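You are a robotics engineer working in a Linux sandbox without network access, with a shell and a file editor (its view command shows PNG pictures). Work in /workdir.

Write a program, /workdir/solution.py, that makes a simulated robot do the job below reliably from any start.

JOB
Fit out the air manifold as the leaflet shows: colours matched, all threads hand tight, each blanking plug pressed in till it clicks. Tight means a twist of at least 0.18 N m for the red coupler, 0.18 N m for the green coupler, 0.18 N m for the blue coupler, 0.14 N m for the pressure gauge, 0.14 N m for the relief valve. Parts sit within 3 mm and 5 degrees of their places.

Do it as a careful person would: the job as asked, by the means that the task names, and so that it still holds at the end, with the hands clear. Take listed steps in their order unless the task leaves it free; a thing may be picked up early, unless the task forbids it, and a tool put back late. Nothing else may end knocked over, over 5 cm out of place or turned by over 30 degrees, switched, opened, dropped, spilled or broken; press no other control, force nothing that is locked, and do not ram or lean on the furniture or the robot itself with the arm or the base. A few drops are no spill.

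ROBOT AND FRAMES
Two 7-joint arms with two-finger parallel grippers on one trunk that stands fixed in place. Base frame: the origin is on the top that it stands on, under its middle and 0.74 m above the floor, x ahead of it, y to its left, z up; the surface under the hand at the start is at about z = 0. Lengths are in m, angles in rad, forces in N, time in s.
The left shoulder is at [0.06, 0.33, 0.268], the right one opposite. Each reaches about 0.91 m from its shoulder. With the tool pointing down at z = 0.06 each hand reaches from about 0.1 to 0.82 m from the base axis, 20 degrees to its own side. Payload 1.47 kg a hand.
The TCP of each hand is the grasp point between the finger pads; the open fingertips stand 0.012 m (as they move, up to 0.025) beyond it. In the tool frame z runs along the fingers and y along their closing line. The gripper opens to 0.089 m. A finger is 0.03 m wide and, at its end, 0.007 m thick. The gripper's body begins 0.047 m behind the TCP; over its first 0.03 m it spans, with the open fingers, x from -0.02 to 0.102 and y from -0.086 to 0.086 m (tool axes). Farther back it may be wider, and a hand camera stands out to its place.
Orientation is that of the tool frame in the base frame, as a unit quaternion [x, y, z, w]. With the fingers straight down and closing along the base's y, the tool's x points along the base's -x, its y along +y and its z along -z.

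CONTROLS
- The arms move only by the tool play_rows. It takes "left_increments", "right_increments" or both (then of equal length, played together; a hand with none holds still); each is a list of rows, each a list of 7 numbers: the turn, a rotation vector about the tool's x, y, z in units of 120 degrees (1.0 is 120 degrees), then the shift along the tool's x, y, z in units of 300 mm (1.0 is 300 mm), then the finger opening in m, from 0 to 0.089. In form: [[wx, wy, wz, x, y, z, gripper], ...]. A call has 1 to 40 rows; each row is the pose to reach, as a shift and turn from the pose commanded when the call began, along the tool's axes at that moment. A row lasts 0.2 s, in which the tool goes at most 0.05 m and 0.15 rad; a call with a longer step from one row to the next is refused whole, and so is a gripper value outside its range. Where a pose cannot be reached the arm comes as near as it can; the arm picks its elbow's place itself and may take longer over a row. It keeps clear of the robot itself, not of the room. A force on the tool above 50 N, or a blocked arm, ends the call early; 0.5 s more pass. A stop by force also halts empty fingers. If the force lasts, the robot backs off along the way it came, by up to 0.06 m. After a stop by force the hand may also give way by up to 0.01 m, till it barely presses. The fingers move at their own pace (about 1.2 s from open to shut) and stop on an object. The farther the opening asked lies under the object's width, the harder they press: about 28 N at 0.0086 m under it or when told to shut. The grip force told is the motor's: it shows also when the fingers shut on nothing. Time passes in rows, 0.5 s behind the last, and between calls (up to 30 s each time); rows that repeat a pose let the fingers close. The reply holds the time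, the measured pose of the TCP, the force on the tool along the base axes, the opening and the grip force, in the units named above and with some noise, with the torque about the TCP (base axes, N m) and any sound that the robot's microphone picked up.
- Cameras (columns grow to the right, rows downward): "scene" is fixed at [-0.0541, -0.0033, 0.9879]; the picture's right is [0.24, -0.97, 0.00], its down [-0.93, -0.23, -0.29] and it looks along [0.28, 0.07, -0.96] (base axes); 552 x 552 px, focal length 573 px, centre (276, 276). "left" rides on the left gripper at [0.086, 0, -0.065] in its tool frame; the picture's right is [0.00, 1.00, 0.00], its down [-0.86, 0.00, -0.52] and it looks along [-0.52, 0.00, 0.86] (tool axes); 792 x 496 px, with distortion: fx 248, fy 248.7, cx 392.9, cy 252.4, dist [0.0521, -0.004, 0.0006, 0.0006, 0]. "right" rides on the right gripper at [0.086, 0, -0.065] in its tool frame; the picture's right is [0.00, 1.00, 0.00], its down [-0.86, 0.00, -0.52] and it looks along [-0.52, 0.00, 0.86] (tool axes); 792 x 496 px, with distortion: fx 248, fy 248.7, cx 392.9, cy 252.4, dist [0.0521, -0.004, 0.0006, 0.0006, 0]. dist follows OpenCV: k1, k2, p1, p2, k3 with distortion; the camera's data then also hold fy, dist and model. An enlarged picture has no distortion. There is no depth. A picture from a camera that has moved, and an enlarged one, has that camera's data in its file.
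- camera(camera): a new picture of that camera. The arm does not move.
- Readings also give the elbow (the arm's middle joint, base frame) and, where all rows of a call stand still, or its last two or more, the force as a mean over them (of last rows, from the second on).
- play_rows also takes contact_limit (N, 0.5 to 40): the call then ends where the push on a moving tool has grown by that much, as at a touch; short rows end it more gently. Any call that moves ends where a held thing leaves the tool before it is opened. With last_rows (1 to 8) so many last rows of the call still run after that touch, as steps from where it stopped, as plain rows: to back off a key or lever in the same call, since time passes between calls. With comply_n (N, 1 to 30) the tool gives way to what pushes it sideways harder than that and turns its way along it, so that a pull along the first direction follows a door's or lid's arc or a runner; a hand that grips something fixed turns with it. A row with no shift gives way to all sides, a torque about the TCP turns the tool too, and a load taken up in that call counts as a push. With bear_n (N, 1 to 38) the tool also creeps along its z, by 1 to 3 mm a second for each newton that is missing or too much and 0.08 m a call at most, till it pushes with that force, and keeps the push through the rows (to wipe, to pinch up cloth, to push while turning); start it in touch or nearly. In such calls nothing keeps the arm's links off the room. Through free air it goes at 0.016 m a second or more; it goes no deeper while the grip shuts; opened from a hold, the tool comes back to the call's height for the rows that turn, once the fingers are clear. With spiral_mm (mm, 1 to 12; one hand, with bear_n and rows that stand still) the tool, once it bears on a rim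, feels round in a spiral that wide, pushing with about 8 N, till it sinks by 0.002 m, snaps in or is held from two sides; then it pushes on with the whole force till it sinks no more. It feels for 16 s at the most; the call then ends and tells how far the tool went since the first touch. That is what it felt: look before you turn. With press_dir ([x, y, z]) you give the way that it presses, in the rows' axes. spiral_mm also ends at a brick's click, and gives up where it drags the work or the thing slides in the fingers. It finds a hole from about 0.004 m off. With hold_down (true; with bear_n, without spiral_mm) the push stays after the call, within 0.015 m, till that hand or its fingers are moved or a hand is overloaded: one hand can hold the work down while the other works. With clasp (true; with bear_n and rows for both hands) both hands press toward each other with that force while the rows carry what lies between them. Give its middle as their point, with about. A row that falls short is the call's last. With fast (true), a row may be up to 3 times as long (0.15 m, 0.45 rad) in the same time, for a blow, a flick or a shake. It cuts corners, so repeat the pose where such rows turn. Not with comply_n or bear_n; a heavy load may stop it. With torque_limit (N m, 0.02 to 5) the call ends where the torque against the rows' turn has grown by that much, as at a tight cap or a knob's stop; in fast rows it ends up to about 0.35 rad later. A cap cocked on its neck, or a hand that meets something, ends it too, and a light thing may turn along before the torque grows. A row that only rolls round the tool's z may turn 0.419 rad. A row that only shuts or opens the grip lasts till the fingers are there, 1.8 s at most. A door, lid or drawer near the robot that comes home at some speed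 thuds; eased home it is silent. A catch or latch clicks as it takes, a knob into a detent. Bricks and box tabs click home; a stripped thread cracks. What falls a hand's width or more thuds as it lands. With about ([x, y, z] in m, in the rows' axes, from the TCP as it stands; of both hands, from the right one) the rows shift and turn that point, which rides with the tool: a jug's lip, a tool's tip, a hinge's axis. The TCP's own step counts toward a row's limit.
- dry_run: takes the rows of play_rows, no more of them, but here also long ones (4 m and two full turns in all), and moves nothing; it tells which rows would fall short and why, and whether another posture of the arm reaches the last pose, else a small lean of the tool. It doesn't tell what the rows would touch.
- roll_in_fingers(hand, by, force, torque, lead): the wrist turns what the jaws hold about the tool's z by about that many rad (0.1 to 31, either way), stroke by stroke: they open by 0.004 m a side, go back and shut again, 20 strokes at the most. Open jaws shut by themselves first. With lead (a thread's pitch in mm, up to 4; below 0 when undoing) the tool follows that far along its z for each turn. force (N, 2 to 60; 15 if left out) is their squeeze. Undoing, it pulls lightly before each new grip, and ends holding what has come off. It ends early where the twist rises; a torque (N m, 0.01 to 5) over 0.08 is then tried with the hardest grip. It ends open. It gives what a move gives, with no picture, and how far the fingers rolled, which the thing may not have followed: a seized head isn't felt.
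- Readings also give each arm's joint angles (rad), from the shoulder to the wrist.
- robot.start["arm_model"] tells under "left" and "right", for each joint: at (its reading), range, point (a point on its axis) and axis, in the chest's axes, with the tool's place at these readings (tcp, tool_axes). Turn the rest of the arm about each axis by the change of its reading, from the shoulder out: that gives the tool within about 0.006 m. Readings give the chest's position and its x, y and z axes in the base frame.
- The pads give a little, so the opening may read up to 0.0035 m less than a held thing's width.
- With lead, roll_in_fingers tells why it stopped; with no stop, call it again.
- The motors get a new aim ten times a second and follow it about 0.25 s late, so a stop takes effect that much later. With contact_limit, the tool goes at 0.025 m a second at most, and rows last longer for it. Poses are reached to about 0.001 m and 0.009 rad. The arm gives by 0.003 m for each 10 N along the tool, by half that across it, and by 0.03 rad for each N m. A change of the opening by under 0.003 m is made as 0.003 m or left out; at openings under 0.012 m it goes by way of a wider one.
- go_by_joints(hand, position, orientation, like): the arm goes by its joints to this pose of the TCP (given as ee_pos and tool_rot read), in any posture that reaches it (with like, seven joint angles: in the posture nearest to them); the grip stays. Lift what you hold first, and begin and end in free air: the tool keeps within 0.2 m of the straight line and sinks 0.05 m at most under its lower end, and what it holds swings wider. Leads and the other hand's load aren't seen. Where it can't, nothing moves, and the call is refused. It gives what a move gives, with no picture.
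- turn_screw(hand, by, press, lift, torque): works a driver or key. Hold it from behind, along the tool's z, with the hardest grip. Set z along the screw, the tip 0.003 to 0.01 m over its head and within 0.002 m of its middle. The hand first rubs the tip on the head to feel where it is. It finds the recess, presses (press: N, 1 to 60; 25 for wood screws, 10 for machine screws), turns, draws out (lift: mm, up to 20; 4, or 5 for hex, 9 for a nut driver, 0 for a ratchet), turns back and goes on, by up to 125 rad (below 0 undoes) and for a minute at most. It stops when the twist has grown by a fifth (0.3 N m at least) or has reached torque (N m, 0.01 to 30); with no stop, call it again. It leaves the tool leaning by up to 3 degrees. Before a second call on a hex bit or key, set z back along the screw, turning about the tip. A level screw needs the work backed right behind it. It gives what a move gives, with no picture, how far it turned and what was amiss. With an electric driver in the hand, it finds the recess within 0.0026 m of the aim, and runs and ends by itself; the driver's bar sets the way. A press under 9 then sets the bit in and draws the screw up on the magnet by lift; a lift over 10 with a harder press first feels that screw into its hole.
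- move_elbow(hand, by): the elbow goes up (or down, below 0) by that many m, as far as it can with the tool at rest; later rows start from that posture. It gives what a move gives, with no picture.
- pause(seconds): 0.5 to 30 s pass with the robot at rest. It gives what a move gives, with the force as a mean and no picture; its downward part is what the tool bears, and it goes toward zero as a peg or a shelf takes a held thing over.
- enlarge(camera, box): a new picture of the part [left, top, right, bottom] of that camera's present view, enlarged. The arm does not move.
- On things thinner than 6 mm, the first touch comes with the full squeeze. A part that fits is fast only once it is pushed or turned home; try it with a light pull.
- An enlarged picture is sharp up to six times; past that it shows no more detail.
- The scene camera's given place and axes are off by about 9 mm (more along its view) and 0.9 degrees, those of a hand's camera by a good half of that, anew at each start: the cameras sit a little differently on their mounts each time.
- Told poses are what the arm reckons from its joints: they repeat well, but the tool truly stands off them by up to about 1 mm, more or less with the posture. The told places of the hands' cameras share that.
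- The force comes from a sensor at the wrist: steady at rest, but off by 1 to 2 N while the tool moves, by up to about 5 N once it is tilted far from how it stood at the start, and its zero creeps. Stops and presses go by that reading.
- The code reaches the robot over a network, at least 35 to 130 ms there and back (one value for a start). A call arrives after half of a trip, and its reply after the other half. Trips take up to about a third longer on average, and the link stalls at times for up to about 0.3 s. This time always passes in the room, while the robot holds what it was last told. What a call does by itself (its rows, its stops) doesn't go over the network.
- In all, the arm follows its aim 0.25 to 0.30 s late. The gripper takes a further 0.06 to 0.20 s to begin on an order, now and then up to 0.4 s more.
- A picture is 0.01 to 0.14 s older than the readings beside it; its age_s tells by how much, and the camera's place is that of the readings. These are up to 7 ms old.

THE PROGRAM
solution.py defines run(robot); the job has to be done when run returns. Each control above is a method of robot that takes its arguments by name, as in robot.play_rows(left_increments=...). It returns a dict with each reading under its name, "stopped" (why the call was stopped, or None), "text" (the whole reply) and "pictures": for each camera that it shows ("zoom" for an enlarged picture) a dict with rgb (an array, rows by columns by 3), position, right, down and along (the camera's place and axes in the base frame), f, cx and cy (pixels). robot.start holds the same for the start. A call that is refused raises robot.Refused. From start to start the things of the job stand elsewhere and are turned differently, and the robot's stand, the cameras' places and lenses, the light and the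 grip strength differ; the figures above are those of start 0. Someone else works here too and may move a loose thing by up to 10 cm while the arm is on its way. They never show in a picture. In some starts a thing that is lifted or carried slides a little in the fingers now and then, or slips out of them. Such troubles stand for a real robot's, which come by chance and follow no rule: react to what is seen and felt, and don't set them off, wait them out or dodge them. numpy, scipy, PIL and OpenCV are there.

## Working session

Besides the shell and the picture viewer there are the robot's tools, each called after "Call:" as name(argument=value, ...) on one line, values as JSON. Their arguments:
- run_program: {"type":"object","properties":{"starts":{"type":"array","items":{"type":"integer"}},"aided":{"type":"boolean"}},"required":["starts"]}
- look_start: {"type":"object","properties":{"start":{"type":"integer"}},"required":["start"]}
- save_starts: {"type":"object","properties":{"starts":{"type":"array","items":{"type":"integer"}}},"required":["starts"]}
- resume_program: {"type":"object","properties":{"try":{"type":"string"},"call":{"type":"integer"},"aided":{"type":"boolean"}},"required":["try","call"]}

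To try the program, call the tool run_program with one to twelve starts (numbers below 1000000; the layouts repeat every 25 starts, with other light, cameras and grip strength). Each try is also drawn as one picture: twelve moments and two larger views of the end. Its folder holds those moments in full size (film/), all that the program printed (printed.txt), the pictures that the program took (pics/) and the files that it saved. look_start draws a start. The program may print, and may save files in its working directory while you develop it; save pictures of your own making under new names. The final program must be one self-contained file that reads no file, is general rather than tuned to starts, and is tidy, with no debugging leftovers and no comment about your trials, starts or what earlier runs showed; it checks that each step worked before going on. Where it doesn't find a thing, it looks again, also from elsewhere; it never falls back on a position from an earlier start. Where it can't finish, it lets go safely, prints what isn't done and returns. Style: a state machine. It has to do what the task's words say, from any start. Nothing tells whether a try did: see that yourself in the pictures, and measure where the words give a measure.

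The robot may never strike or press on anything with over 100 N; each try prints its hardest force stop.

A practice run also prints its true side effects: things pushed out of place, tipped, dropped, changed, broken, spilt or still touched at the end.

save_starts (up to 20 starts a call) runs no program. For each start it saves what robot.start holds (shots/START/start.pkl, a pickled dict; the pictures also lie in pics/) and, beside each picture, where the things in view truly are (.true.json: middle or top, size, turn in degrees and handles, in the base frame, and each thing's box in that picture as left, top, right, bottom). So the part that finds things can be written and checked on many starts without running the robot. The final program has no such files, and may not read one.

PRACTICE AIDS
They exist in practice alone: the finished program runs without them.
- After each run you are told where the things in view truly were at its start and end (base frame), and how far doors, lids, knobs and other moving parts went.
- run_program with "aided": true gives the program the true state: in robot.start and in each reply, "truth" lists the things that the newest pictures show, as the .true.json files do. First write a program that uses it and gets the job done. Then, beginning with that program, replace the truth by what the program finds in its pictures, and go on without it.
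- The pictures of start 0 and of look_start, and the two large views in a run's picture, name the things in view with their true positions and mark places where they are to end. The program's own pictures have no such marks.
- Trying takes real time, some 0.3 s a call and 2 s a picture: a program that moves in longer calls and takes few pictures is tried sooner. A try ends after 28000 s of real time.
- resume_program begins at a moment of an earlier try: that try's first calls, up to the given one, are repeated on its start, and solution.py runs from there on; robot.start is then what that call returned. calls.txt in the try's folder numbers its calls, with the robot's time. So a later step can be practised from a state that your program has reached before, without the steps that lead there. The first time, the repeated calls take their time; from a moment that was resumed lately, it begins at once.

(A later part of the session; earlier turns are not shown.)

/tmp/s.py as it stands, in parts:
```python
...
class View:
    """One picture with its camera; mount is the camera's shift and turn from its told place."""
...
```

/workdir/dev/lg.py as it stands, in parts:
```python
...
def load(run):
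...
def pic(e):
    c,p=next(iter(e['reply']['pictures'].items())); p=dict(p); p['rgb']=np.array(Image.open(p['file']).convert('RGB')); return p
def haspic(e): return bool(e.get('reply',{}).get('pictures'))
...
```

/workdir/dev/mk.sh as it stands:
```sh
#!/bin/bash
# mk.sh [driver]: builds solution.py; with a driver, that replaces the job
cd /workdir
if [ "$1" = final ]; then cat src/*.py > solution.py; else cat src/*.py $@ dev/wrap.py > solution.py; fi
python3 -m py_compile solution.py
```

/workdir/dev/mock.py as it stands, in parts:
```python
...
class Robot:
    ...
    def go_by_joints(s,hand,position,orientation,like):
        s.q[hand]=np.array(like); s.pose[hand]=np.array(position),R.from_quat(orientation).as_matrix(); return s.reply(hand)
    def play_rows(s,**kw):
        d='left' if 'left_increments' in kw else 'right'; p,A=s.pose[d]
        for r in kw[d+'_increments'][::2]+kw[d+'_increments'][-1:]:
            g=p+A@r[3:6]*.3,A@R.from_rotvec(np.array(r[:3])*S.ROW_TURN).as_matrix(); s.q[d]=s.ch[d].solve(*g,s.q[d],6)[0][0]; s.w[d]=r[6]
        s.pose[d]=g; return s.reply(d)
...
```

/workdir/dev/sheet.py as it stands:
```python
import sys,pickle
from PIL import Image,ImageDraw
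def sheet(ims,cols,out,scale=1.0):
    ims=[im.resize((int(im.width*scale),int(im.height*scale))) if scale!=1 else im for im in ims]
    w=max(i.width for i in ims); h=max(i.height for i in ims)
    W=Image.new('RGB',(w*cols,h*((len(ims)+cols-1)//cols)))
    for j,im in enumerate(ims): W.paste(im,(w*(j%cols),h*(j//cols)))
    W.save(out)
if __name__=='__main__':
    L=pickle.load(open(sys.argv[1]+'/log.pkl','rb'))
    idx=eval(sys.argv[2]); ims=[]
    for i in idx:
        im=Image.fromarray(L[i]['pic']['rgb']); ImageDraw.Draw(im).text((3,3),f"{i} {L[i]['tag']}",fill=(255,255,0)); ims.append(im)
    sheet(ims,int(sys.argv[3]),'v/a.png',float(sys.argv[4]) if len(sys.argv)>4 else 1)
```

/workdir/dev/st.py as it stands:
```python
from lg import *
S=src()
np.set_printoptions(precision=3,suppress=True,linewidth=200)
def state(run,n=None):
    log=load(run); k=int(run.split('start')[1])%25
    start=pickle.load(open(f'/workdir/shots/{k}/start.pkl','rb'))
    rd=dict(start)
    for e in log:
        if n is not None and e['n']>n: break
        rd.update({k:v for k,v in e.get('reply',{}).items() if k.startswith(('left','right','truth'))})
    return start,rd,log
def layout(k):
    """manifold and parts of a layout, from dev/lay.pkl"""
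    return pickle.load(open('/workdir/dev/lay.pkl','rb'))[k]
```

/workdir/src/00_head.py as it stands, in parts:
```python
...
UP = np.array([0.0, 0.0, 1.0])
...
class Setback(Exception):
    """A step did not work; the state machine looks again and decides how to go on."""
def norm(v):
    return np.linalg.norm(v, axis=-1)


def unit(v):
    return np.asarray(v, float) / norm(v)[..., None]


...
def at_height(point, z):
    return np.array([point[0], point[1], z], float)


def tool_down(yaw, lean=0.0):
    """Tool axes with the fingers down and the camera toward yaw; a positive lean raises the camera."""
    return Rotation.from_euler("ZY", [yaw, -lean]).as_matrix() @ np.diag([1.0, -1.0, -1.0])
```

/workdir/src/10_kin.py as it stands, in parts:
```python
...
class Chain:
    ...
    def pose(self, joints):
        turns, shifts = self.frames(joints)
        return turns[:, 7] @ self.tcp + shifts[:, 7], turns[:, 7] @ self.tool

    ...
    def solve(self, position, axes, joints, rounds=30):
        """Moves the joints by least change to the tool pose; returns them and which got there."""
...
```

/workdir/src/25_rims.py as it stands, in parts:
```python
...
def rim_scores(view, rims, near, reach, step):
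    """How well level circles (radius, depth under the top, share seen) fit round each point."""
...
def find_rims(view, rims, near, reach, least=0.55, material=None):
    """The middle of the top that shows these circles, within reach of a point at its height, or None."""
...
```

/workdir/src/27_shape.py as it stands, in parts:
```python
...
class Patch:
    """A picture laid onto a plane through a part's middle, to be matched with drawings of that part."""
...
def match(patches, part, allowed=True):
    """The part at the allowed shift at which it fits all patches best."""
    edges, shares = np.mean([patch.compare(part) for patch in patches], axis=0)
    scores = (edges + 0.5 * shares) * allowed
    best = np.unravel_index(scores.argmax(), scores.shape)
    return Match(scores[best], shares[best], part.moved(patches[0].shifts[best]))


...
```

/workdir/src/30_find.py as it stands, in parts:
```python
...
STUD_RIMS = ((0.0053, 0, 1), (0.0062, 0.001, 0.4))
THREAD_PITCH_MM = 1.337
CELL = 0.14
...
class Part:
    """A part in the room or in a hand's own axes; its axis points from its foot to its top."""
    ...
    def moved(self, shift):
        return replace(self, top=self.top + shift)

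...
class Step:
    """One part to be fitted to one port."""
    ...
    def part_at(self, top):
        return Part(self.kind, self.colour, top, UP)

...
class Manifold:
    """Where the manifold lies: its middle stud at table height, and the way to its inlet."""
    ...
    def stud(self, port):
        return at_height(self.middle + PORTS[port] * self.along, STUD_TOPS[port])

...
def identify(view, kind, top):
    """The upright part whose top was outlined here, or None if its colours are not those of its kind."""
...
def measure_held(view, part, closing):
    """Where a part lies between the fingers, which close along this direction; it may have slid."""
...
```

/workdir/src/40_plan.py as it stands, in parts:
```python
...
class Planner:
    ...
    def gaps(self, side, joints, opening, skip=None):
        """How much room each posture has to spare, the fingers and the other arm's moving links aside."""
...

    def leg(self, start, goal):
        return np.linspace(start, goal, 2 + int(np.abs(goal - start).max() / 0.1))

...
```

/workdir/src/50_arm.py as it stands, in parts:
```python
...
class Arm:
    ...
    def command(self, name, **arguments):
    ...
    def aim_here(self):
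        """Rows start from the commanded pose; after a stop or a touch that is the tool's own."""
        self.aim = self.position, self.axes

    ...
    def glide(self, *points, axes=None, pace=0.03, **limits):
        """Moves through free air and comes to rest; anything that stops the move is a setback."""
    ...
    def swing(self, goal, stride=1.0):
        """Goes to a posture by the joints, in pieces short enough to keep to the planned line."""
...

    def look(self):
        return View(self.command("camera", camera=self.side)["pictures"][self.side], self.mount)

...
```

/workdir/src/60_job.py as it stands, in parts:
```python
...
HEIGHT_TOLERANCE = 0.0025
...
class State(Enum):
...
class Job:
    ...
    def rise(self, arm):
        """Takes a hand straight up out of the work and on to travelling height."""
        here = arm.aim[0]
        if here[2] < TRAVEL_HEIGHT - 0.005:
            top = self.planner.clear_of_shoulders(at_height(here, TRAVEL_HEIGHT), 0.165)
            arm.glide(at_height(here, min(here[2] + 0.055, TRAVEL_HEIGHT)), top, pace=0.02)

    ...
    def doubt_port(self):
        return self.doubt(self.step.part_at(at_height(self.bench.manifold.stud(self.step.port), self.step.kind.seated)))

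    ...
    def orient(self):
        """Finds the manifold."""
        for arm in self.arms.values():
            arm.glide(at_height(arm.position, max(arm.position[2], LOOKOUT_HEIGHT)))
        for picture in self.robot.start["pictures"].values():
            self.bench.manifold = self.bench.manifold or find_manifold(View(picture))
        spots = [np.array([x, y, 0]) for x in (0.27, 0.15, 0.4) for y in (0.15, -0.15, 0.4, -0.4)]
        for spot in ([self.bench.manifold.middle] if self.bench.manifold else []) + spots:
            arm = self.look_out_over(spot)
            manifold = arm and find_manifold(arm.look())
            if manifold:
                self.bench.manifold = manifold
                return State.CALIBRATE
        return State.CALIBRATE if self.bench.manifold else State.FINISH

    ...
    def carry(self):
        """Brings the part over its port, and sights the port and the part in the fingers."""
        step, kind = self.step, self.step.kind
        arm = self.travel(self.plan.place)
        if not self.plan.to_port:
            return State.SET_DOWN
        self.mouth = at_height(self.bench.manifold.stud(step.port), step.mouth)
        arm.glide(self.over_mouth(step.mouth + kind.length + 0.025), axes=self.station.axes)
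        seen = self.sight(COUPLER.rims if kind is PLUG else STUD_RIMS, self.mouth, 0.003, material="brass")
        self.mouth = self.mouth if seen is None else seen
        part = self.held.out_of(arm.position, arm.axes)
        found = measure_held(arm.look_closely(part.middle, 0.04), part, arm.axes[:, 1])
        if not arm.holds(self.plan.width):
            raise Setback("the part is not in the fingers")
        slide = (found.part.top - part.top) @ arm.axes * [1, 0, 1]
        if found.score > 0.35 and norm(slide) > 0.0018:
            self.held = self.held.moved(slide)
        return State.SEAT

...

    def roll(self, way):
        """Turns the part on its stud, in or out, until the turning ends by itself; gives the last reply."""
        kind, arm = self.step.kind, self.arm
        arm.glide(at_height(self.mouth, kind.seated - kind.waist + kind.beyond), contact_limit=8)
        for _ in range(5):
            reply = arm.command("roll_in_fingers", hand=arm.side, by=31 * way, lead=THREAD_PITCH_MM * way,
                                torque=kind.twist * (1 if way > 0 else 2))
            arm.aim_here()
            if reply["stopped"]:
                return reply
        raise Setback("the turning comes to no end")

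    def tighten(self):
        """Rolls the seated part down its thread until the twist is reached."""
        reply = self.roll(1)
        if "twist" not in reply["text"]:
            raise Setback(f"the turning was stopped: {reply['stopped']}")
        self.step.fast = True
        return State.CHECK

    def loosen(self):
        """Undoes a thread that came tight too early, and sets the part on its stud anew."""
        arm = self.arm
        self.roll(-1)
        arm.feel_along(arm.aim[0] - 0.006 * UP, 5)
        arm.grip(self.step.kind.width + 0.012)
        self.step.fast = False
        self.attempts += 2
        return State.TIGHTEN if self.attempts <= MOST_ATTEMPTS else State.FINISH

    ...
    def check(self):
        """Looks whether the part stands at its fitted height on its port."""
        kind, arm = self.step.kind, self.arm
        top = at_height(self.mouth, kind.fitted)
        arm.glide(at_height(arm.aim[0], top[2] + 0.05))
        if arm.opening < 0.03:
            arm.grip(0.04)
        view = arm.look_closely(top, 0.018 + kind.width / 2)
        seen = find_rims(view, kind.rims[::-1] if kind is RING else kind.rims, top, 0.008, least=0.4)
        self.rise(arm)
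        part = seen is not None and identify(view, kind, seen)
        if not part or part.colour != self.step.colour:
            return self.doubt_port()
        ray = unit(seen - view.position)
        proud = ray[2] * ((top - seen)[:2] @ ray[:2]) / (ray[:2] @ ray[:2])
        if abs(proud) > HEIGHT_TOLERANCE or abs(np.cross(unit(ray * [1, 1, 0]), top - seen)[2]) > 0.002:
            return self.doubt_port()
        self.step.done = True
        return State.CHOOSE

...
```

```bash
cd /workdir/dev; python3 - <<'E'
from lg import *
np.set_printoptions(precision=2,suppress=True,linewidth=250)
for run in ['026_start21','026_start7']:
    log=load(run)
    t=0
    for e in log:
        r=e.get('reply',{})
        if e['name']=='roll_in_fingers':
            print(e['n'],e['kw'],round(r['clock']-t,1),[l for l in r['text'].split('\n') if not l.startswith(('left','right','chest','clock'))])
        t=r.get('clock',t)
E
python3 calls.py 026_start7 210-219; python3 - <<'E'
import sys; sys.path.insert(0,'/workdir/dev')
from st import *
start=pickle.load(open('/workdir/shots/7/start.pkl','rb'))
print(np.array(start['arm_model']['right']['range']))
E
```

```text
180 {'hand': 'left', 'by': 31, 'lead': 1.337, 'torque': 0.28} 63.9 ['fingers rolled: 17.453', 'strokes: 7']
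181 {'hand': 'left', 'by': 31, 'lead': 1.337, 'torque': 0.28} 23.1 ['fingers rolled: 1.1', 'strokes: 3', 'stopped: the twist at the wrist rose to the torque asked for']
216 {'hand': 'left', 'by': 31, 'lead': 1.337, 'torque': 0.28} 73.9 ['fingers rolled: 18.937', 'strokes: 8']
217 {'hand': 'left', 'by': 31, 'lead': 1.337, 'torque': 0.28} 20.8 ['fingers rolled: 0.017', 'strokes: 2', 'stopped: the twist at the wrist rose to the torque asked for']
242 {'hand': 'right', 'by': 31, 'lead': 1.337, 'torque': 0.28} 62.5 ['fingers rolled: 16.93', 'strokes: 6']
243 {'hand': 'right', 'by': 31, 'lead': 1.337, 'torque': 0.28} 24.0 ['fingers rolled: 1.902', 'strokes: 3', 'stopped: the twist at the wrist rose to the torque asked for']
268 {'hand': 'left', 'by': 31, 'lead': 1.337, 'torque': 0.23} 66.0 ['fingers rolled: 8.203', 'strokes: 8']
269 {'hand': 'left', 'by': 31, 'lead': 1.337, 'torque': 0.23} 66.5 ['fingers rolled: 7.33', 'strokes: 7']
270 {'hand': 'left', 'by': 31, 'lead': 1.337, 'torque': 0.23} 46.7 ['fingers rolled: 3.176', 'strokes: 5', 'stopped: the twist at the wrist rose to the torque asked for']
294 {'hand': 'right', 'by': 31, 'lead': 1.337, 'torque': 0.23} 62.5 ['fingers rolled: 17.977', 'strokes: 7']
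295 {'hand': 'right', 'by': 31, 'lead': 1.337, 'torque': 0.23} 21.8 ['fingers rolled: 0.524', 'strokes: 2', 'stopped: the twist at the wrist rose to the torque asked for']
190 {'hand': 'left', 'by': 31, 'lead': 1.337, 'torque': 0.28} 73.3 ['fingers rolled: 18.605', 'strokes: 8', 'stopped: the twist at the wrist rose to the torque asked for']
213 {'hand': 'right', 'by': 31, 'lead': 1.337, 'torque': 0.28} 36.5 ['fingers rolled: 3.194', 'strokes: 7', 'stopped: the arm has no room for the strokes']
210 seat green c r play_r {'contact_limit': 7} 9r [-0.   0.  13.5] -> [ 194.9 -180.8   92.1] F [0.2 0.  1.1] w 26.9 t 377.1 stopped in row 8 (right hand): CONTACT
211 seat green c r play_r  1r [0 0 0] -> [ 194.9 -180.8   92. ] F [ 0.2 -0.1  0.3] w 38.6 t 378.4 
212 tighten gree r play_r {'contact_limit': 8} 3r [-1.8  1.1 -0.4] -> [ 194.2 -179.6   91.9] F [ 0.4 -0.2  0.4] w 38.6 t 379.7 
213 tighten gree r roll_i {'by': 31, 'lead': 1.337, 'torque': 0.28}  -> [ 194.3 -181.6   92.4] F [-0.1 -0.3  0.6] w 26.9 t 416.2 fingers rolled: 3.194 | strokes: 7 | stopped: the arm has no room for the strokes
214 recover gree r play_r  1r [0 0 0] -> [ 194.3 -181.6   92.3] F [-0.1 -0.3  0.5] w 38.6 t 417.5 
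215 recover gree r play_r  8r [   0.    -0.5 -102.6] -> [ 194.4 -181.6   92.3] F [-0.2 -0.3  0.4] w 38.6 t 418.4 
216 recover gree r play_r  8r [  -0.    -0.5 -102.7] -> [ 194.4 -181.6   92.3] F [ 0.  -0.2  0.5] w 38.6 t 419.3 
217 recover gree r play_r  1r [0 0 0] -> [ 194.4 -181.6   92.3] F [-0.1 -0.3  0.6] w 38.6 t 420.2 
218 recover gree r play_r  8r [   0.    -0.5 -102.7] -> [ 194.4 -181.6   92.3] F [ 0.  -0.4  0.5] w 38.6 t 421.0 
219 recover gree r play_r  8r [   0.    -0.5 -102.7] -> [ 194.4 -181.6   92.3] F [ 0.  -0.4  0.5] w 38.6 t 421.9 
[[-3.054  3.054]
 [-2.025  2.059]
 [-3.054  3.054]
 [-0.052  3.159]
 [-3.054  3.054]
 [-1.658  3.107]
 [-3.054  3.054]]
```

```bash
cd /workdir; cat dev/wrap.py; cat > solution.py <<'E'
import numpy as np
np.set_printoptions(precision=2,suppress=True,linewidth=200)
def run(robot):
    def show(t,r): print(t,np.array(r['right_ee_pos'])*1e3,np.array(r['right_joint angles']),round(r['right_grip_width']*1e3,1),r['clock'],[l for l in r['text'].split('\n') if not l.startswith(('left','right','chest','clock'))])
    g=0.039
    r=robot.play_rows(right_increments=[[0,0,0,0,0,-0.01,g]]*2); show('up',r)
    print(robot.dry_run(right_increments=[[0,0,0,0,0,-0.05,g]])['text'][:400])
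    r=robot.play_rows(right_increments=[[0,0,-0.05*k,0,0,0,g] for k in range(1,6)]); show('roll back',r)
    r=robot.play_rows(right_increments=[[0,0,0,0,0,-0.01,g]]*2); show('up',r)
    try: r=robot.move_elbow(hand='right',by=-0.02); show('elbow',r)
    except robot.Refused as e: print(e)
    q=np.array(r['right_joint angles']); 
    try: r=robot.go_by_joints(hand='right',position=[.1943,-.1816,.096],orientation=r['right_tool_rot'],like=[1.5,-0.2,-0.6,2.65,2.95,-0.66,2.9]); show('joints',r)
    except robot.Refused as e: print(e)
    r=robot.play_rows(right_increments=[[0,0,0,0,0,-0.01,g]]*2); show('up',r)
E
```

```text
# ---- development logging
import pickle, time, traceback, sys
np.set_printoptions(precision=4, suppress=True, linewidth=200)
class Spy:
    def __init__(s, robot):
        s.r = robot; s.start = robot.start; s.Refused = robot.Refused; s.log = []; s.n = 0; s.tag = ''; s.clock = 0; s.truth = robot.start.get('truth')
    def __getattr__(s, name):
        def call(**kw):
            try: r = getattr(s.r, name)(**kw)
            except s.Refused as e:
                s.log.append(dict(n=s.n, name=name, kw=kw, refused=str(e), tag=s.tag)); raise
            s.n += 1; s.clock = r.get('clock', s.clock)
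            d = {k: v for k, v in r.items() if k != 'pictures'}
            d['pictures'] = {c: {a: b for a, b in p.items() if a != 'rgb'} for c, p in r['pictures'].items()}
            s.log.append(dict(n=s.n, name=name, kw=kw, reply=d, tag=s.tag))
            return r
        return call
    def save(s): pickle.dump(s.log, open('log.pkl', 'wb'))
def short(r): return ' | '.join(l for l in r['text'].split('\n') if not l.startswith(('left_','right_','chest','clock')))
_run = run
def run(robot):
    global SPY
    SPY = Spy(robot)
    try: _run(SPY)
    except Exception: traceback.print_exc(file=sys.stdout)
    finally: SPY.save()
```

Call:
resume_program(try="026_start7", call=214, aided=true)

```text
start 7: the program ran to its end; ended at 425 s after 7 calls; force stops 0; side effects: none; picture: runs/027_start7/film.png
truly, at the start (base frame, m): sealing ring middle [0.148, 0.221, 0.015], turned -115.0 degrees; sealing ring middle [0.115, 0.148, 0.015], turned -115.0 degrees; sealing ring middle [0.286, -0.418, 0.015], turned -87.0 degrees; red coupler middle [0.175, 0.121, 0.028], turned -115.0 degrees; red blanking plug middle [0.235, 0.093, 0.027], turned -115.0 degrees; green coupler middle [0.352, -0.415, 0.028], turned -87.0 degrees; green blanking plug middle [0.418, -0.411, 0.027], turned -87.0 degrees; blue coupler middle [0.356, -0.495, 0.028], turned -87.0 degrees; blue blanking plug middle [0.422, -0.491, 0.027], turned -87.0 degrees; pressure gauge middle [0.25, 0.176, 0.024], turned -115.0 degrees; relief valve middle [0.29, -0.498, 0.029], turned -87.0 degrees; leaflet middle [0.562, -0.103, 0.133], turned -97.0 degrees; parts board middle [0.354, -0.455, 0.011], turned -87.0 degrees; parts board middle [0.191, 0.157, 0.011], turned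 -115.0 degrees
truly, at the end (base frame, m): sealing ring middle [0.195, -0.118, 0.048], turned -129.0 degrees; sealing ring middle [0.194, -0.18, 0.048], turned -31.0 degrees; sealing ring middle [0.195, -0.242, 0.048], turned 56.0 degrees; red coupler middle [0.195, -0.118, 0.073], turned -110.0 degrees; red blanking plug middle [0.235, 0.093, 0.027], turned -115.0 degrees; green coupler middle [0.195, -0.18, 0.076], turned 176.0 degrees; green blanking plug middle [0.418, -0.411, 0.027], turned -87.0 degrees; blue coupler middle [0.356, -0.495, 0.028], turned -87.0 degrees; blue blanking plug middle [0.422, -0.491, 0.027], turned -87.0 degrees; pressure gauge middle [0.25, 0.176, 0.024], turned -115.0 degrees; relief valve middle [0.29, -0.498, 0.029], turned -87.0 degrees; parts board middle [0.354, -0.455, 0.011], turned -87.0 degrees; can of leak finder middle [0.605, 0.32, 0.103], turned -90.0 degrees; parts board middle [0.191, 0.157, 0.011], turned -115.0 degrees; leaflet middle [0.562, -0.103, 0.133], turned -97.0 degrees
up [ 195.6 -183.    95.1] [ 1.13 -0.17 -0.27  2.65  3.06 -0.66  3.06] 38.6 418.8 []
every row is in reach
roll back [ 193.8 -181.4   95. ] [ 1.2  -0.17 -0.33  2.64  3.06 -0.66  2.56] 38.6 420.6 []
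up [ 193.8 -181.4   98.2] [ 1.29 -0.18 -0.4   2.64  3.04 -0.68  2.59] 38.6 421.7 []
elbow [ 193.8 -181.7   98.2] [ 1.84 -0.28 -0.85  2.65  2.82 -0.7   2.88] 38.6 423.1 []
joints [ 194.  -181.2   96.2] [ 1.53 -0.2  -0.61  2.64  2.96 -0.67  2.68] 38.6 424.3 []
up [ 194.2 -181.2   99.3] [ 1.53 -0.21 -0.6   2.64  2.96 -0.69  2.69] 38.6 425.4 []
```

```bash
cd /workdir/dev; python3 calls.py 026_start13 'press|check red bl' x | tail -22; python3 - <<'E'
from st import *
log=load('026_start13')
es=[e for e in log if e['tag'].startswith('check') and haspic(e)]
show(es[-4:],2,0.8)
stt=pickle.load(open('/workdir/runs/026_start13/state.pkl','rb'))
print(stt)
E
```

```text
249 enlarge carry gauge pressure gauge
250 enlarge carry gauge pressure gauge
251 seat gauge p l play_r {'contact_limit': 8} 5r [-0.9  0.9 20. ] -> [195.  154.7 100.5] F [ 0.5 -0.2 -0.7] w 50.2 t 616.7 
252 seat gauge p l play_r {'contact_limit': 7} 9r [-0.  -0.  13.5] -> [195.1 155.   92.7] F [ 0.7  0.4 -0.7] w 50.2 t 618.5 stopped in row 6 (left hand): CONTACT
253 seat gauge p l play_r {'bear_n': 10, 'spiral_mm': 5} 10r [0 0 0] -> [195.4 155.9  89.2] F [-0.4  0.2  0.3] w 50.2 t 623.5 the left tool went since the first touch: [0.0, 0.0002, -0.0004] | stopped in row 10 (left hand): it sank and bears again, or is held from two sides
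254 seat gauge p l play_r  1r [0 0 0] -> [195.4 155.9  89.1] F [ 0.2 -0.3  0.1] w 61.6 t 624.7 
255 tighten gaug l play_r {'contact_limit': 8} 3r [ 0.9 -0.5 -0.3] -> [195.3 154.7  88.9] F [ 0.4 -0.3  0.1] w 61.6 t 625.9 
256 tighten gaug l roll_i {'by': 31, 'lead': 1.337, 'torque': 0.23}  -> [194.7 155.6  87.8] F [ 0.3 -0.1  0.4] w 73.7 t 692.0 fingers rolled: 11.519 | strokes: 8
257 tighten gaug l roll_i {'by': 31, 'lead': 1.337, 'torque': 0.23}  -> [195.1 155.1  86.2] F [ 0.4 -0.3  0.4] w 73.7 t 741.4 fingers rolled: 7.191 | strokes: 5 | stopped: the twist at the wrist rose to the torque asked for
258 check gauge  l play_r  4r [ -0.6   0.6 -47.8] -> [195.3 155.8 133.7] F [ 0.5 -0.1  0.3] w 61.6 t 742.8 
259 enlarge check gauge pressure gauge
260 check gauge  l play_r  6r [ -0.8   0.8 -61. ] -> [194.9 155.1 195.2] F [ 0.5 -0.2  0.3] w 61.6 t 744.7 
309 press red bl l play_r  5r [  0.7  -0.9 -31. ] -> [195.5  80.2 158. ] F [ 0.5 -0.2  0.2] w 29.6 t 894.2 
310 press red bl l play_r  1r [0 0 0] -> [195.5  80.2 157.9] F [ 0.5 -0.2  0.1] w 0.0 t 895.6 
311 press red bl l play_r {'contact_limit': 4} 10r [-0.   0.1 16. ] -> [195.6  79.9 145.7] F [0.3 0.  0.9] w 0.0 t 897.9 stopped in row 9 (left hand): CONTACT
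312 press red bl l play_r {'bear_n': 20} 8r [-0. -0. -0.] -> [196.   79.3 145.4] F [-2.5  6.2 18.6] w 0.0 t 900.1 
313 press red bl l play_r {'bear_n': 26} 8r [-0.9  0.5 -0. ] -> [196.1  79.3 144.3] F [-4.9  8.9 25.6] w 0.0 t 902.3 heard: snap
314 press red bl l play_r  6r [ -0.  -0. -25.] -> [195.   81.2 157.7] F [ 0.4 -0.3  0.2] w 0.0 t 904.1 
315 check red bl l play_r  3r [  0.   -0.1 -12.3] -> [194.8  80.9 170.2] F [ 0.4 -0.2  0.1] w 0.0 t 905.3 
316 check red bl l play_r  1r [0 0 0] -> [194.8  80.9 170.2] F [ 0.4 -0.3  0.2] w 39.9 t 906.7 
317 enlarge check red blanking plug
318 check red bl l play_r  5r [  0.   -0.2 -25. ] -> [194.8  81.1 194.8] F [ 0.5 -0.2  0.2] w 39.9 t 908.4 
{'M': (array([0.195, 0.019, 0.   ]), array([-0.,  1.,  0.])), 'left': array([ 0.   ,  0.001, -0.   ,  0.007, -0.003, -0.002]), 'right': array([ 0.001, -0.004, -0.001,  0.006,  0.009,  0.003])}
```

View /workdir/v/a.png

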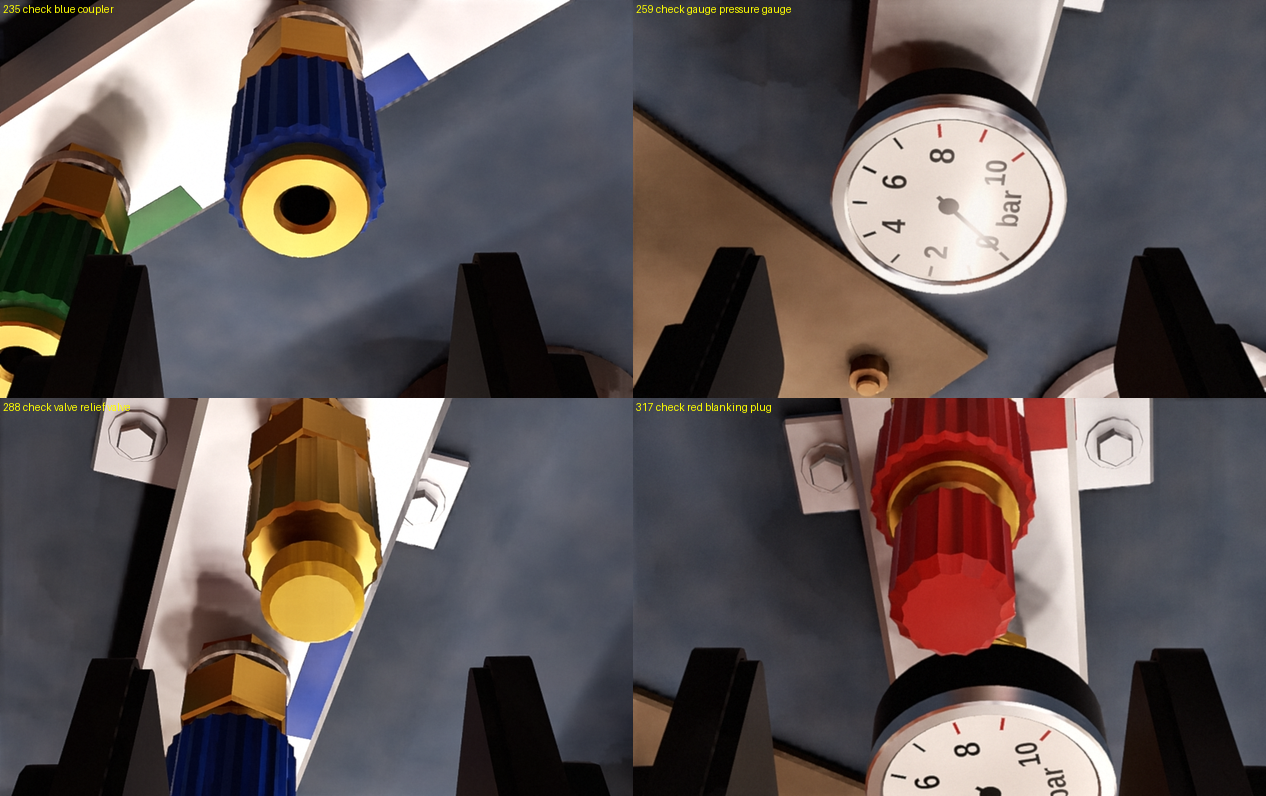

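```bash
cd /workdir/dev; cat > ck.py <<'E'
from st import *
K={k.name:k for k in S.KINDS}
for run in sys.argv[1:]:
    log=load(run); stt=pickle.load(open(f'/workdir/runs/{run}/state.pkl','rb')); M=S.Manifold(*stt['M'])
    for e in log:
        if e['tag'].startswith('check') and haspic(e):
            _,port,name=e['tag'].split(' ',2); kind=K[name]; view=S.View(pic(e),stt[e['kw']['camera']])
            top=S.at_height(M.stud(port),kind.fitted); step=S.Step(kind,port)
            rims=kind.rims[::-1] if kind is S.RING else kind.rims
            seen=S.find_rims(view,rims,top,0.008,least=0.0)
            sc=S.rim_scores(view,rims,top,0.008,max(0.00015,0.6*S.norm(view.position-top)/view.focus[0],rims[0][0]/70))[0].max()
            ray=S.unit(seen-view.position); proud=ray[2]*((top-seen)[:2]@ray[:2])/(ray[:2]@ray[:2]); lat=np.cross(S.unit(ray*[1,1,0]),top-seen)[2]
            part=step.part_at(top)
            ms=[(h,S.match([S.Patch(view,part.moved(h*S.UP),0.0006,0.0003)],part.moved(h*S.UP))) for h in np.arange(-0.004,0.0081,0.0005)]
            h,m=max(ms,key=lambda t:t[1].score)
            print(run[4:],port,name[:7],f'rim {sc:.2f} proud {proud*1e3:.1f} lat {lat*1e3:.1f} id {bool(S.identify(view,kind,seen))} | match {m.score:.2f} share {m.share:.2f} h {h*1e3:.1f}',(m.part.top-top)[:2]*1e3)
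E
python3 ck.py 026_start13 026_start21
```

```text
start13 red sealing rim 0.65 proud 1.0 lat 0.3 id True | match 0.91 share 0.63 h 2.0 [ 0.6 -0.6]
start13 green sealing rim 0.66 proud 1.6 lat 1.0 id True | match 0.89 share 0.62 h 1.5 [0.6 0.6]
start13 blue sealing rim 0.62 proud 0.2 lat -0.5 id True | match 0.94 share 0.68 h 1.0 [0.6 0.3]
start13 red coupler rim 0.94 proud -0.3 lat 0.0 id True | match 1.10 share 0.89 h -0.5 [ 0.3 -0.6]
start13 green coupler rim 0.98 proud 1.8 lat 0.5 id True | match 1.05 share 0.84 h 2.0 [0.3 0.6]
start13 blue coupler rim 0.97 proud 0.2 lat 0.1 id True | match 1.14 share 0.85 h 0.0 [0.  0.3]
start13 gauge pressur rim 0.84 proud 2.0 lat 0.3 id True | match 1.25 share 0.92 h 3.0 [0.3 0.6]
start13 valve relief  rim 0.88 proud 0.4 lat -0.2 id True | match 1.05 share 0.91 h 0.0 [-0.3  0.6]
start13 red blankin rim 0.54 proud 1.8 lat -0.2 id True | match 0.95 share 0.93 h 2.0 [0.  0.6]
start21 red sealing rim 0.62 proud 0.8 lat 0.8 id True | match 0.90 share 0.76 h 0.5 [-0.6 -0.6]
start21 green sealing rim 0.62 proud 0.3 lat -0.3 id True | match 0.92 share 0.74 h 2.0 [0.6 0.6]
start21 blue sealing rim 0.67 proud 0.5 lat -0.3 id True | match 0.85 share 0.56 h 1.5 [ 0.6 -0.6]
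start21 red coupler rim 0.97 proud 0.2 lat -0.6 id True | match 1.10 share 0.88 h 0.5 [ 0.  -0.6]
start21 green coupler rim 0.97 proud 1.2 lat -0.3 id True | match 1.04 share 0.70 h 1.0 [ 0.  -0.6]
start21 blue coupler rim 0.97 proud 0.0 lat 0.1 id True | match 1.14 share 0.91 h -0.5 [-0.6 -0.6]
start21 gauge pressur rim 0.84 proud 0.7 lat -0.7 id True | match 1.20 share 0.92 h 2.5 [ 0.3 -0.6]
start21 valve relief  rim 0.80 proud 0.3 lat 0.2 id True | match 1.06 share 0.88 h 1.0 [-0.3  0. ]
start21 red blankin rim 0.58 proud -0.2 lat 0.4 id True | match 0.99 share 0.94 h 0.5 [ 0.6 -0.3]
start21 green blankin rim 0.54 proud 0.3 lat -0.6 id True | match 0.97 share 0.93 h 1.5 [ 0.3 -0.6]
start21 blue blankin rim 0.54 proud 1.0 lat -0.6 id True | match 0.98 share 0.92 h 2.5 [ 0.6 -0.6]
```

```bash
cd /workdir/dev; cat ev.py ih.py; for r in 017 018 019 020 021 022 023 024 026; do python3 ev.py $r 2>/dev/null | grep -E "SLIDE|MOVED|moved" | cut -c1-150 | head -12; done
```

```text
"""events from the truth in a log: slides, drops, moves"""
from lg import *
from scipy.spatial.transform import Rotation as R
np.set_printoptions(precision=0,suppress=True,linewidth=250)
def events(run):
    log=load(run); st={}; last={}; rel0=None; out=[]
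    for e in log:
        r=e.get('reply')
        if not r: continue
        st.update({k:v for k,v in r.items() if k.startswith(('left','right'))})
        kw=e['kw']; side=kw.get('hand') or kw.get('camera') or ('left' if 'left_increments' in kw else 'right')
        if r.get('stopped') and 'force on the tool changed' not in r['stopped'] and 'sank' not in r['stopped'] and 'twist' not in r['stopped']: out.append(f"{e['n']} {e['tag']} STOP {r['stopped'][:100]}")
        for l in r['text'].split('\n'):
            if l.startswith('heard') and 'snap' not in l: out.append(f"{e['n']} {e['tag']} {l}")
        if side=='scene' or side+'_ee_pos' not in st: continue
        p=np.array(st[side+'_ee_pos']); A=R.from_quat(st[side+'_tool_rot']).as_matrix()
        T=r.get('truth',[])
        near=[t for t in T if np.linalg.norm(np.array(t['centre'])-p)<0.045 and 'board' not in t['name'] and 'manifold' not in t['name']]
        near.sort(key=lambda t:np.linalg.norm(np.array(t['centre'])-p))
        held=near[0] if near and abs(st[side+'_grip_width']-near[0]['size'][0])<0.004 and e['tag'].startswith(('grasp','carry')) else None
        if held:
            rel=(np.array(held['centre'])-p)@A*1e3
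            if rel0 is None: rel0=rel; t0=held['tilt']
            elif np.linalg.norm(rel-rel0)>1.8 or abs(held['tilt']-t0)>2: out.append(f"{e['n']} {e['tag']} SLIDE {rel-rel0} tilt {held['tilt']}"); rel0=rel; t0=held['tilt']
        elif not e['tag'].startswith('carry'): rel0=None
        for t in T:
            c=np.array(t['centre'])
            if c[2]>0.04 and 'board' not in t['name'] and 'leaflet' not in t['name'] and 'can' not in t['name'] or t is held: continue
            olds=last.setdefault(t['name'],[])
            if not any(np.linalg.norm(c-o)<0.004 for o in olds):
                if e['n']>45 and (len(olds)>={'sealing ring':3,'parts board':2}.get(t['name'],1)): out.append(f"{e['n']} {e['tag']} NEW PLACE {t['name']} {c*1e3} tilt {t['tilt']} hand {p*1e3}")
                olds.append(c)
    return out
if __name__=='__main__':
    for run in sorted(glob.glob('/workdir/runs/'+sys.argv[1]+'*')):
        for l in events(run)[:int(sys.argv[2]) if len(sys.argv)>2 else 12]: print(run.split('start')[1],'|',l)
"""in-hand measure against the truth"""
from st import *
import time,cv2
cv2.setNumThreads(1)
from scipy.spatial.transform import Rotation as R
D=pickle.load(open('mounts.pkl','rb'))
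def cases(run):
    start,_,log=state(run); rd=dict(start)
    for i,e in enumerate(log):
        rd.update({k:v for k,v in e.get('reply',{}).items() if k.startswith(('left','right'))})
        if haspic(e) and e['tag'].startswith(('carry','grasp')):
            side=e['kw']['camera']; kind=[k for k in S.KINDS if k.name in e['tag']][0]
            if abs(rd[side+'_grip_width']-kind.width)>0.004: continue
            if e['tag'].startswith('carry') and i+1<len(log) and haspic(log[i+1]): continue
            p=np.array(rd[side+'_ee_pos']); A=R.from_quat(rd[side+'_tool_rot']).as_matrix()
            ts=[t for t in e['reply'].get('truth',[]) if kind.name in t['name'] and S.norm(t['centre']-p)<0.04]
            if ts: yield e,S.View(pic(e),D[run][side]),kind,next((c for c in S.COLOURS if c in ts[0]['name']),None),p,A,np.array(ts[0]['centre'])
def measure(view,part,A):
    sight=S.unit(view.position-part.middle); plane=np.array([A[:,1],np.cross(sight,A[:,1])])
    patches=[S.Patch(view,part,0.011,0.0003,plane)]
    _,part=S.best_match(patches,[part.moved(d*sight) for d in np.arange(-0.012,0.0121,0.002)])
    return S.refine([S.Patch(view,part,0.0015,0.0002,plane)],part,[])
if __name__=='__main__':
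  res={}
  for run in [r for r in D if D[r] and r[:3]!='024']:
    for e,v,kind,col,p,A,c in cases(run):
        if not any(a in kind.name for a in sys.argv[1:]) or e['tag'][0]!='c': continue
        part=S.Part(kind,col,p+(kind.beyond-kind.waist)*A[:,2],S.UP); t0=time.time()
        score,q=measure(v,part,A); err=(q.middle-c)@A*1e3; slide=(c-part.middle)@A*1e3
        res.setdefault(kind.name,[]).append([*err,score,time.time()-t0])
        if S.norm(err)>4.5 and e['tag'][0]=='c': print(run,e['n'],e['tag'][:22],'slide',slide.round(1),'err',err.round(1),f'{score:.2f}')
  for k,r in res.items(): r=np.array(r); print(k,len(r),'median',np.median(r,0).round(2),'sd',r.std(0).round(2),'min score',r[:,3].min().round(2))
13 | 147 carry blue sealing ring SLIDE [ 0.  0. -3.] tilt 0
13 | 225 grasp blue coupler SLIDE [ 0. -1.  3.] tilt 0
17 | 148 carry blue sealing ring SLIDE [ 0. -0.  0.] tilt 5
17 | 149 carry blue sealing ring SLIDE [1. 0. 0.] tilt 0
18 | 115 carry green sealing ring SLIDE [-1. -0. -3.] tilt 0
18 | 212 grasp blue coupler SLIDE [-0.  0.  3.] tilt 0
18 | 213 carry blue coupler SLIDE [ 4.  0. -1.] tilt 0
11 | 117 carry green sealing ring SLIDE [ 0.  0. -0.] tilt 4
11 | 118 carry green sealing ring SLIDE [0. 0. 0.] tilt 0
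11 | 142 carry blue sealing ring SLIDE [-0. -1. -0.] tilt 18
11 | 143 carry blue sealing ring SLIDE [-0.  1.  1.] tilt 14
11 | 144 carry blue sealing ring SLIDE [ 0. -0. -1.] tilt 0
11 | 269 carry valve relief valve SLIDE [-0.  1.  0.] tilt 4
11 | 270 carry valve relief valve SLIDE [-0. -0. -1.] tilt 0
23 | 119 carry green sealing ring SLIDE [-1.  0. -0.] tilt 4
23 | 120 carry green sealing ring SLIDE [-1.  0.  1.] tilt 0
23 | 143 carry blue sealing ring SLIDE [ 1.  0. -7.] tilt 0
7 | 147 carry blue sealing ring SLIDE [ 1.  1. -0.] tilt 8
7 | 148 carry blue sealing ring SLIDE [-1. -1.  0.] tilt 0
13 | 168 carry red coupler SLIDE [ 0.  0. -0.] tilt 12
13 | 169 carry red coupler SLIDE [-0.  0. -0.] tilt 0
13 | 196 carry green coupler SLIDE [0. 0. 0.] tilt 11
13 | 197 carry green coupler SLIDE [-1.  0. -0.] tilt 0
14 | 97 carry red sealing ring SLIDE [1. 0. 0.] tilt 4
14 | 98 carry red sealing ring SLIDE [-0.  1.  0.] tilt 0
21 | 259 carry gauge pressure gauge SLIDE [-0.  0. -0.] tilt 7
21 | 260 carry gauge pressure gauge SLIDE [0. 1. 1.] tilt 0
21 | 310 carry red blanking plug SLIDE [-0.  1.  1.] tilt 5
21 | 311 carry red blanking plug SLIDE [ 1. -0. -0.] tilt 0
21 | 343 carry green blanking plug SLIDE [-1.  0.  1.] tilt 4
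21 | 344 carry green blanking plug SLIDE [ 0.  1. -0.] tilt 0
```

```bash
cd /workdir/dev; cat > ih2.py <<'E'
from st import *
from scipy.spatial.transform import Rotation as R
def cases(run):
    start,_,log=state(run); rd=dict(start); stt=pickle.load(open(f'/workdir/runs/{run}/state.pkl','rb'))
    for i,e in enumerate(log):
        rd.update({k:v for k,v in e.get('reply',{}).items() if k.startswith(('left','right'))})
        if haspic(e) and e['tag'].startswith('carry') and not (i+1<len(log) and haspic(log[i+1])):
            side=e['kw']['camera']; kind=[k for k in S.KINDS if k.name in e['tag']][0]
            p=np.array(rd[side+'_ee_pos']); A=R.from_quat(rd[side+'_tool_rot']).as_matrix()
            ts=[t for t in e['reply'].get('truth',[]) if kind.name in t['name'] and S.norm(t['centre']-p)<0.04]
            if ts: yield e,side,S.View(pic(e),stt[side]),kind,next((c for c in S.COLOURS if c in ts[0]['name']),None),p,A,np.array(ts[0]['centre'])
if __name__=='__main__':
  for run in sys.argv[1:]:
    for e,side,v,kind,col,p,A,c in cases(run):
        part=S.Part(kind,col,p+(kind.beyond-kind.waist)*A[:,2],S.UP)
        m=S.measure_held(v,part,A[:,1])
        print(run[9:],e['n'],side[0],kind.name[:7],'true',((c-part.middle)@A*1e3).round(1),'est',((m.part.middle-part.middle)@A*1e3).round(1),f'{m.score:.2f}')
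E
python3 ih2.py 026_start13 026_start7 026_start14 026_start21; grep -h slid ../runs/026*/printed.txt
```

```text
13 93 l sealing true [-0.9  0.  -0.5] est [ 0.1 -0.3 -1.1] 0.93
13 119 l sealing true [-1.   0.7  0.1] est [-2.2 -0.   0.6] 1.04
13 144 r sealing true [-1.   0.1  0.1] est [-2.3  0.8  0.5] 0.96
13 173 r coupler true [ 0.4 -0.3  0.2] est [-1.6  1.3  0.6] 1.03
13 201 l coupler true [ 0.3  0.5 -0.1] est [-0.6 -0.3 -0.1] 0.85
13 226 r coupler true [ 0.4  0.1 -0.2] est [-2.3  0.6  0.4] 1.04
13 250 l pressur true [ 0.6 -0.3  0.1] est [ 0.6 -0.4 -0.6] 1.05
13 276 r relief  true [-4.   0.4  0.5] est [-5.7  1.4  1.3] 0.89
13 304 l blankin true [-1.5 -0.6  0.5] est [-2.8 -0.6  1.2] 0.80
7 100 l sealing true [-1.5  0.3  1. ] est [-1.6  0.3  0.1] 1.04
7 127 l sealing true [-0.9 -0.4  0.2] est [-0.1 -0.4 -0.7] 0.80
7 156 r sealing true [-1.   0.3 -0. ] est [-0.3 -1.  -0.8] 0.79
7 185 l coupler true [ 0.6 -0.1  0. ] est [-1.3 -0.3  0.4] 0.94
7 208 r coupler true [-0.8  0.1 -0.2] est [-2.7  1.   0. ] 0.88
14 101 l sealing true [-1.5 -0.3 -0.4] est [-1.1  0.4 -0.6] 1.00
14 126 l sealing true [ 0.5 -0.3 -1. ] est [-0.2 -0.5 -1.3] 0.83
14 148 r sealing true [ 0.8 -0.2 -0.2] est [ 2.2 -0.5 -2.3] 0.77
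21 103 l sealing true [-1.9 -0.3  0.2] est [-2.8 -0.4  1.2] 0.92
21 131 l sealing true [ 0.5 -0.3  0.5] est [ 0.8 -0.1  0.3] 1.06
21 153 r sealing true [-0.2 -0.  -0.2] est [ 0.2 -0.9 -0.9] 0.73
21 175 l coupler true [-1.1 -0.1 -0.1] est [-1.7 -0.2 -0. ] 0.96
21 203 l coupler true [-1.7  0.  -0.5] est [-3.  -0.5  0.3] 0.92
21 236 r coupler true [-0.6 -0.1 -0.7] est [-1.7 -1.  -0.1] 0.92
21 263 l pressur true [-0.   0.3  0.6] est [ 0.1 -0.3 -1.1] 1.12
21 287 r relief  true [-0.7  0.5 -0.3] est [-0.4 -0.3  0.1] 0.88
21 314 l blankin true [ 0.6 -0.1 -0.8] est [-0.9  0.4 -0.9] 0.84
21 347 l blankin true [-1.   0.2  0.3] est [-0.7 -0.3 -0.1] 0.71
21 375 l blankin true [-1.2 -0.3 -0.3] est [-1.8 -0.5 -0. ] 0.73
[221] coupler on the blue port slid [-2.3  0.   0.4]
[300] blanking plug on the red port slid [-2.6  0.   0.9]
[143] sealing ring on the blue port slid [ 2.4  0.  -2.1]
[95] sealing ring on the red port slid [-2.1  0.   0.8]
[204] coupler on the green port slid [-2.3  0.  -0.1]
```

```bash
cd /workdir; python3 - <<'E'
import re
def sub(f,a,b):
    s=open(f).read(); assert s.count(a)==1,(f,a,s.count(a)); open(f,'w').write(s.replace(a,b))
s=open('src/60_job.py').read()
old=s[s.index('    def roll(self, way):'):s.index('    def loosen(self):')]
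sub('src/60_job.py',old,'''    def roll(self, way):
        """Turns the part in or out, stroke by stroke, until that ends by itself; gives why, and the angle."""
        kind, arm, turned = self.step.kind, self.arm, 0.0
        grip = at_height(self.mouth, kind.seated - kind.waist + kind.beyond)
        arm.glide(grip, axes=self.station.axes, contact_limit=8)
        first, last = self.planner.roll_room(arm.side, arm.joints, arm.opening, grip)[::way]
        while turned < 2 * THREAD_ANGLE:
            arm.glide(grip - way * turned / (2 * np.pi) * THREAD_PITCH * UP, axes=tool_down(self.station.yaw - first))
            reply = arm.command("roll_in_fingers", hand=arm.side, by=last - first, lead=way * THREAD_PITCH * 1000,
                                torque=kind.twist * (1 if way > 0 else 2))
            arm.aim_here()
            turned += max(0.5, abs(reply["fingers rolled"]))
            if reply["stopped"]:
                return reply["stopped"], turned
        raise Setback("the turning comes to no end")

    def tighten(self):
        """Rolls the seated part down its thread until the twist is reached."""
        end, turned = self.roll(1)
        if "twist" not in end:
            raise Setback(f"the turning was stopped: {end}")
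        self.step.fast = True
        if turned > 0.6 * THREAD_ANGLE:
            return State.CHECK
        self.rise(self.arm)
        return self.doubt_port()

''')
sub('src/30_find.py','THREAD_PITCH_MM = 1.337','THREAD_PITCH, THREAD_ANGLE = 0.001337, 21.0')
sub('src/40_plan.py','''    def leg(self, start, goal):''','''    def roll_room(self, side, joints, opening, skip):
        """The least and the greatest angle to which the tool can roll about its z from this posture."""
        turns = np.arange(-13, 14) / 10
        postures = joints + np.outer(turns * self.chains[side].mirror[1], np.eye(7)[6])
        barred = turns[(self.gaps(side, postures, opening, skip) < 0) | (np.abs(postures[:, 6]) > 2.6)]
        return float(max([-1.4, *barred[barred < -0.45]]) + 0.1), float(min([1.4, *barred[barred > 0.45]]) - 0.1)

    def leg(self, start, goal):''')
sub('src/50_arm.py','''    def look(self):''','''    def unwind(self):
        """Frees a wrist that has come to the end of its range; the TCP stays where it is."""
        joints = self.joints
        if np.abs(joints[[4, 6]]).max() > 3.0:
            joints[6] = np.clip(joints[6], -2.5, 2.5)
            axes = self.chain.pose(joints)[1][0]
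            joints[4] = np.clip(joints[4], -2.7, 2.7)
            self.swing(self.chain.solve(self.position, axes, joints)[0][0])

    def look(self):''')
sub('src/60_job.py','''        for arm in self.arms.values():
            self.rise(arm)
        if failed in (State.GRASP, State.SET_DOWN):''','''        for arm in self.arms.values():
            arm.unwind()
            self.rise(arm)
        if failed in (State.GRASP, State.SET_DOWN):''')
sub('src/60_job.py','norm(slide) > 0.0018','norm(slide) > 0.003')
sub('src/60_job.py','if abs(proud) > HEIGHT_TOLERANCE or','if abs(proud) > 0.0032 or')
E
dev/mk.sh dev/trace.py; cd dev; python3 - <<'E'
from st import *
log=load('026_start21'); print([k for k in log[179]['reply'] if not k.startswith(('left','right'))], log[179]['name'])
import json
m=json.load(open('man.json')); m['14']=[.195,-.18,np.pi/2]; m['21']=[.195,.22,np.pi/2]; json.dump(m,open('man.json','w'))
E
```

```text
['stopped', 'text', 'clock', 'chest position', 'chest axes', 'fingers rolled', 'strokes', 'truth', 'pictures'] roll_in_fingers
```

```bash
cd /workdir; cat > dev/ed.py <<'E'
def sub(f,a,b):
    f='/workdir/src/'+f; s=open(f).read(); assert s.count(a)==1,(f,a,s.count(a)); open(f,'w').write(s.replace(a,b))
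def between(f,a,b):
    s=open('/workdir/src/'+f).read(); return s[s.index(a):s.index(b,s.index(a))]
E
cd dev; python3 - <<'E'
from ed import *
J='60_job.py'
sub(J,'''    def roll(self, way):
        """Turns the part in or out, stroke by stroke, until that ends by itself; gives why, and the angle."""
        kind, arm, turned = self.step.kind, self.arm, 0.0
''','''    def roll(self, most):
        """Turns the part stroke by stroke, by up to this angle; gives why that ended sooner, and how far it went."""
        kind, arm, way, turned, end = self.step.kind, self.arm, int(np.sign(most)), 0.0, ""
''')
sub(J,'while turned < 2 * THREAD_ANGLE:','while turned < abs(most) and not end:')
sub(J,'''            turned += max(0.5, abs(reply["fingers rolled"]))
            if reply["stopped"]:
                return reply["stopped"], turned
        raise Setback("the turning comes to no end")
''','''            turned, end = turned + max(0.5, abs(reply["fingers rolled"])), reply["stopped"] or ""
        return end, turned
''')
sub(J,'self.roll(1)','self.roll(2 * THREAD_ANGLE)')
sub(J,'raise Setback(f"the turning was stopped: {end}")','raise Setback(f"the thread does not come tight. {end}")')
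sub(J,'self.roll(-1)','self.roll(-0.5 * THREAD_ANGLE)')
E
./mk.sh dev/trace.py
```

```text
(no output)
```

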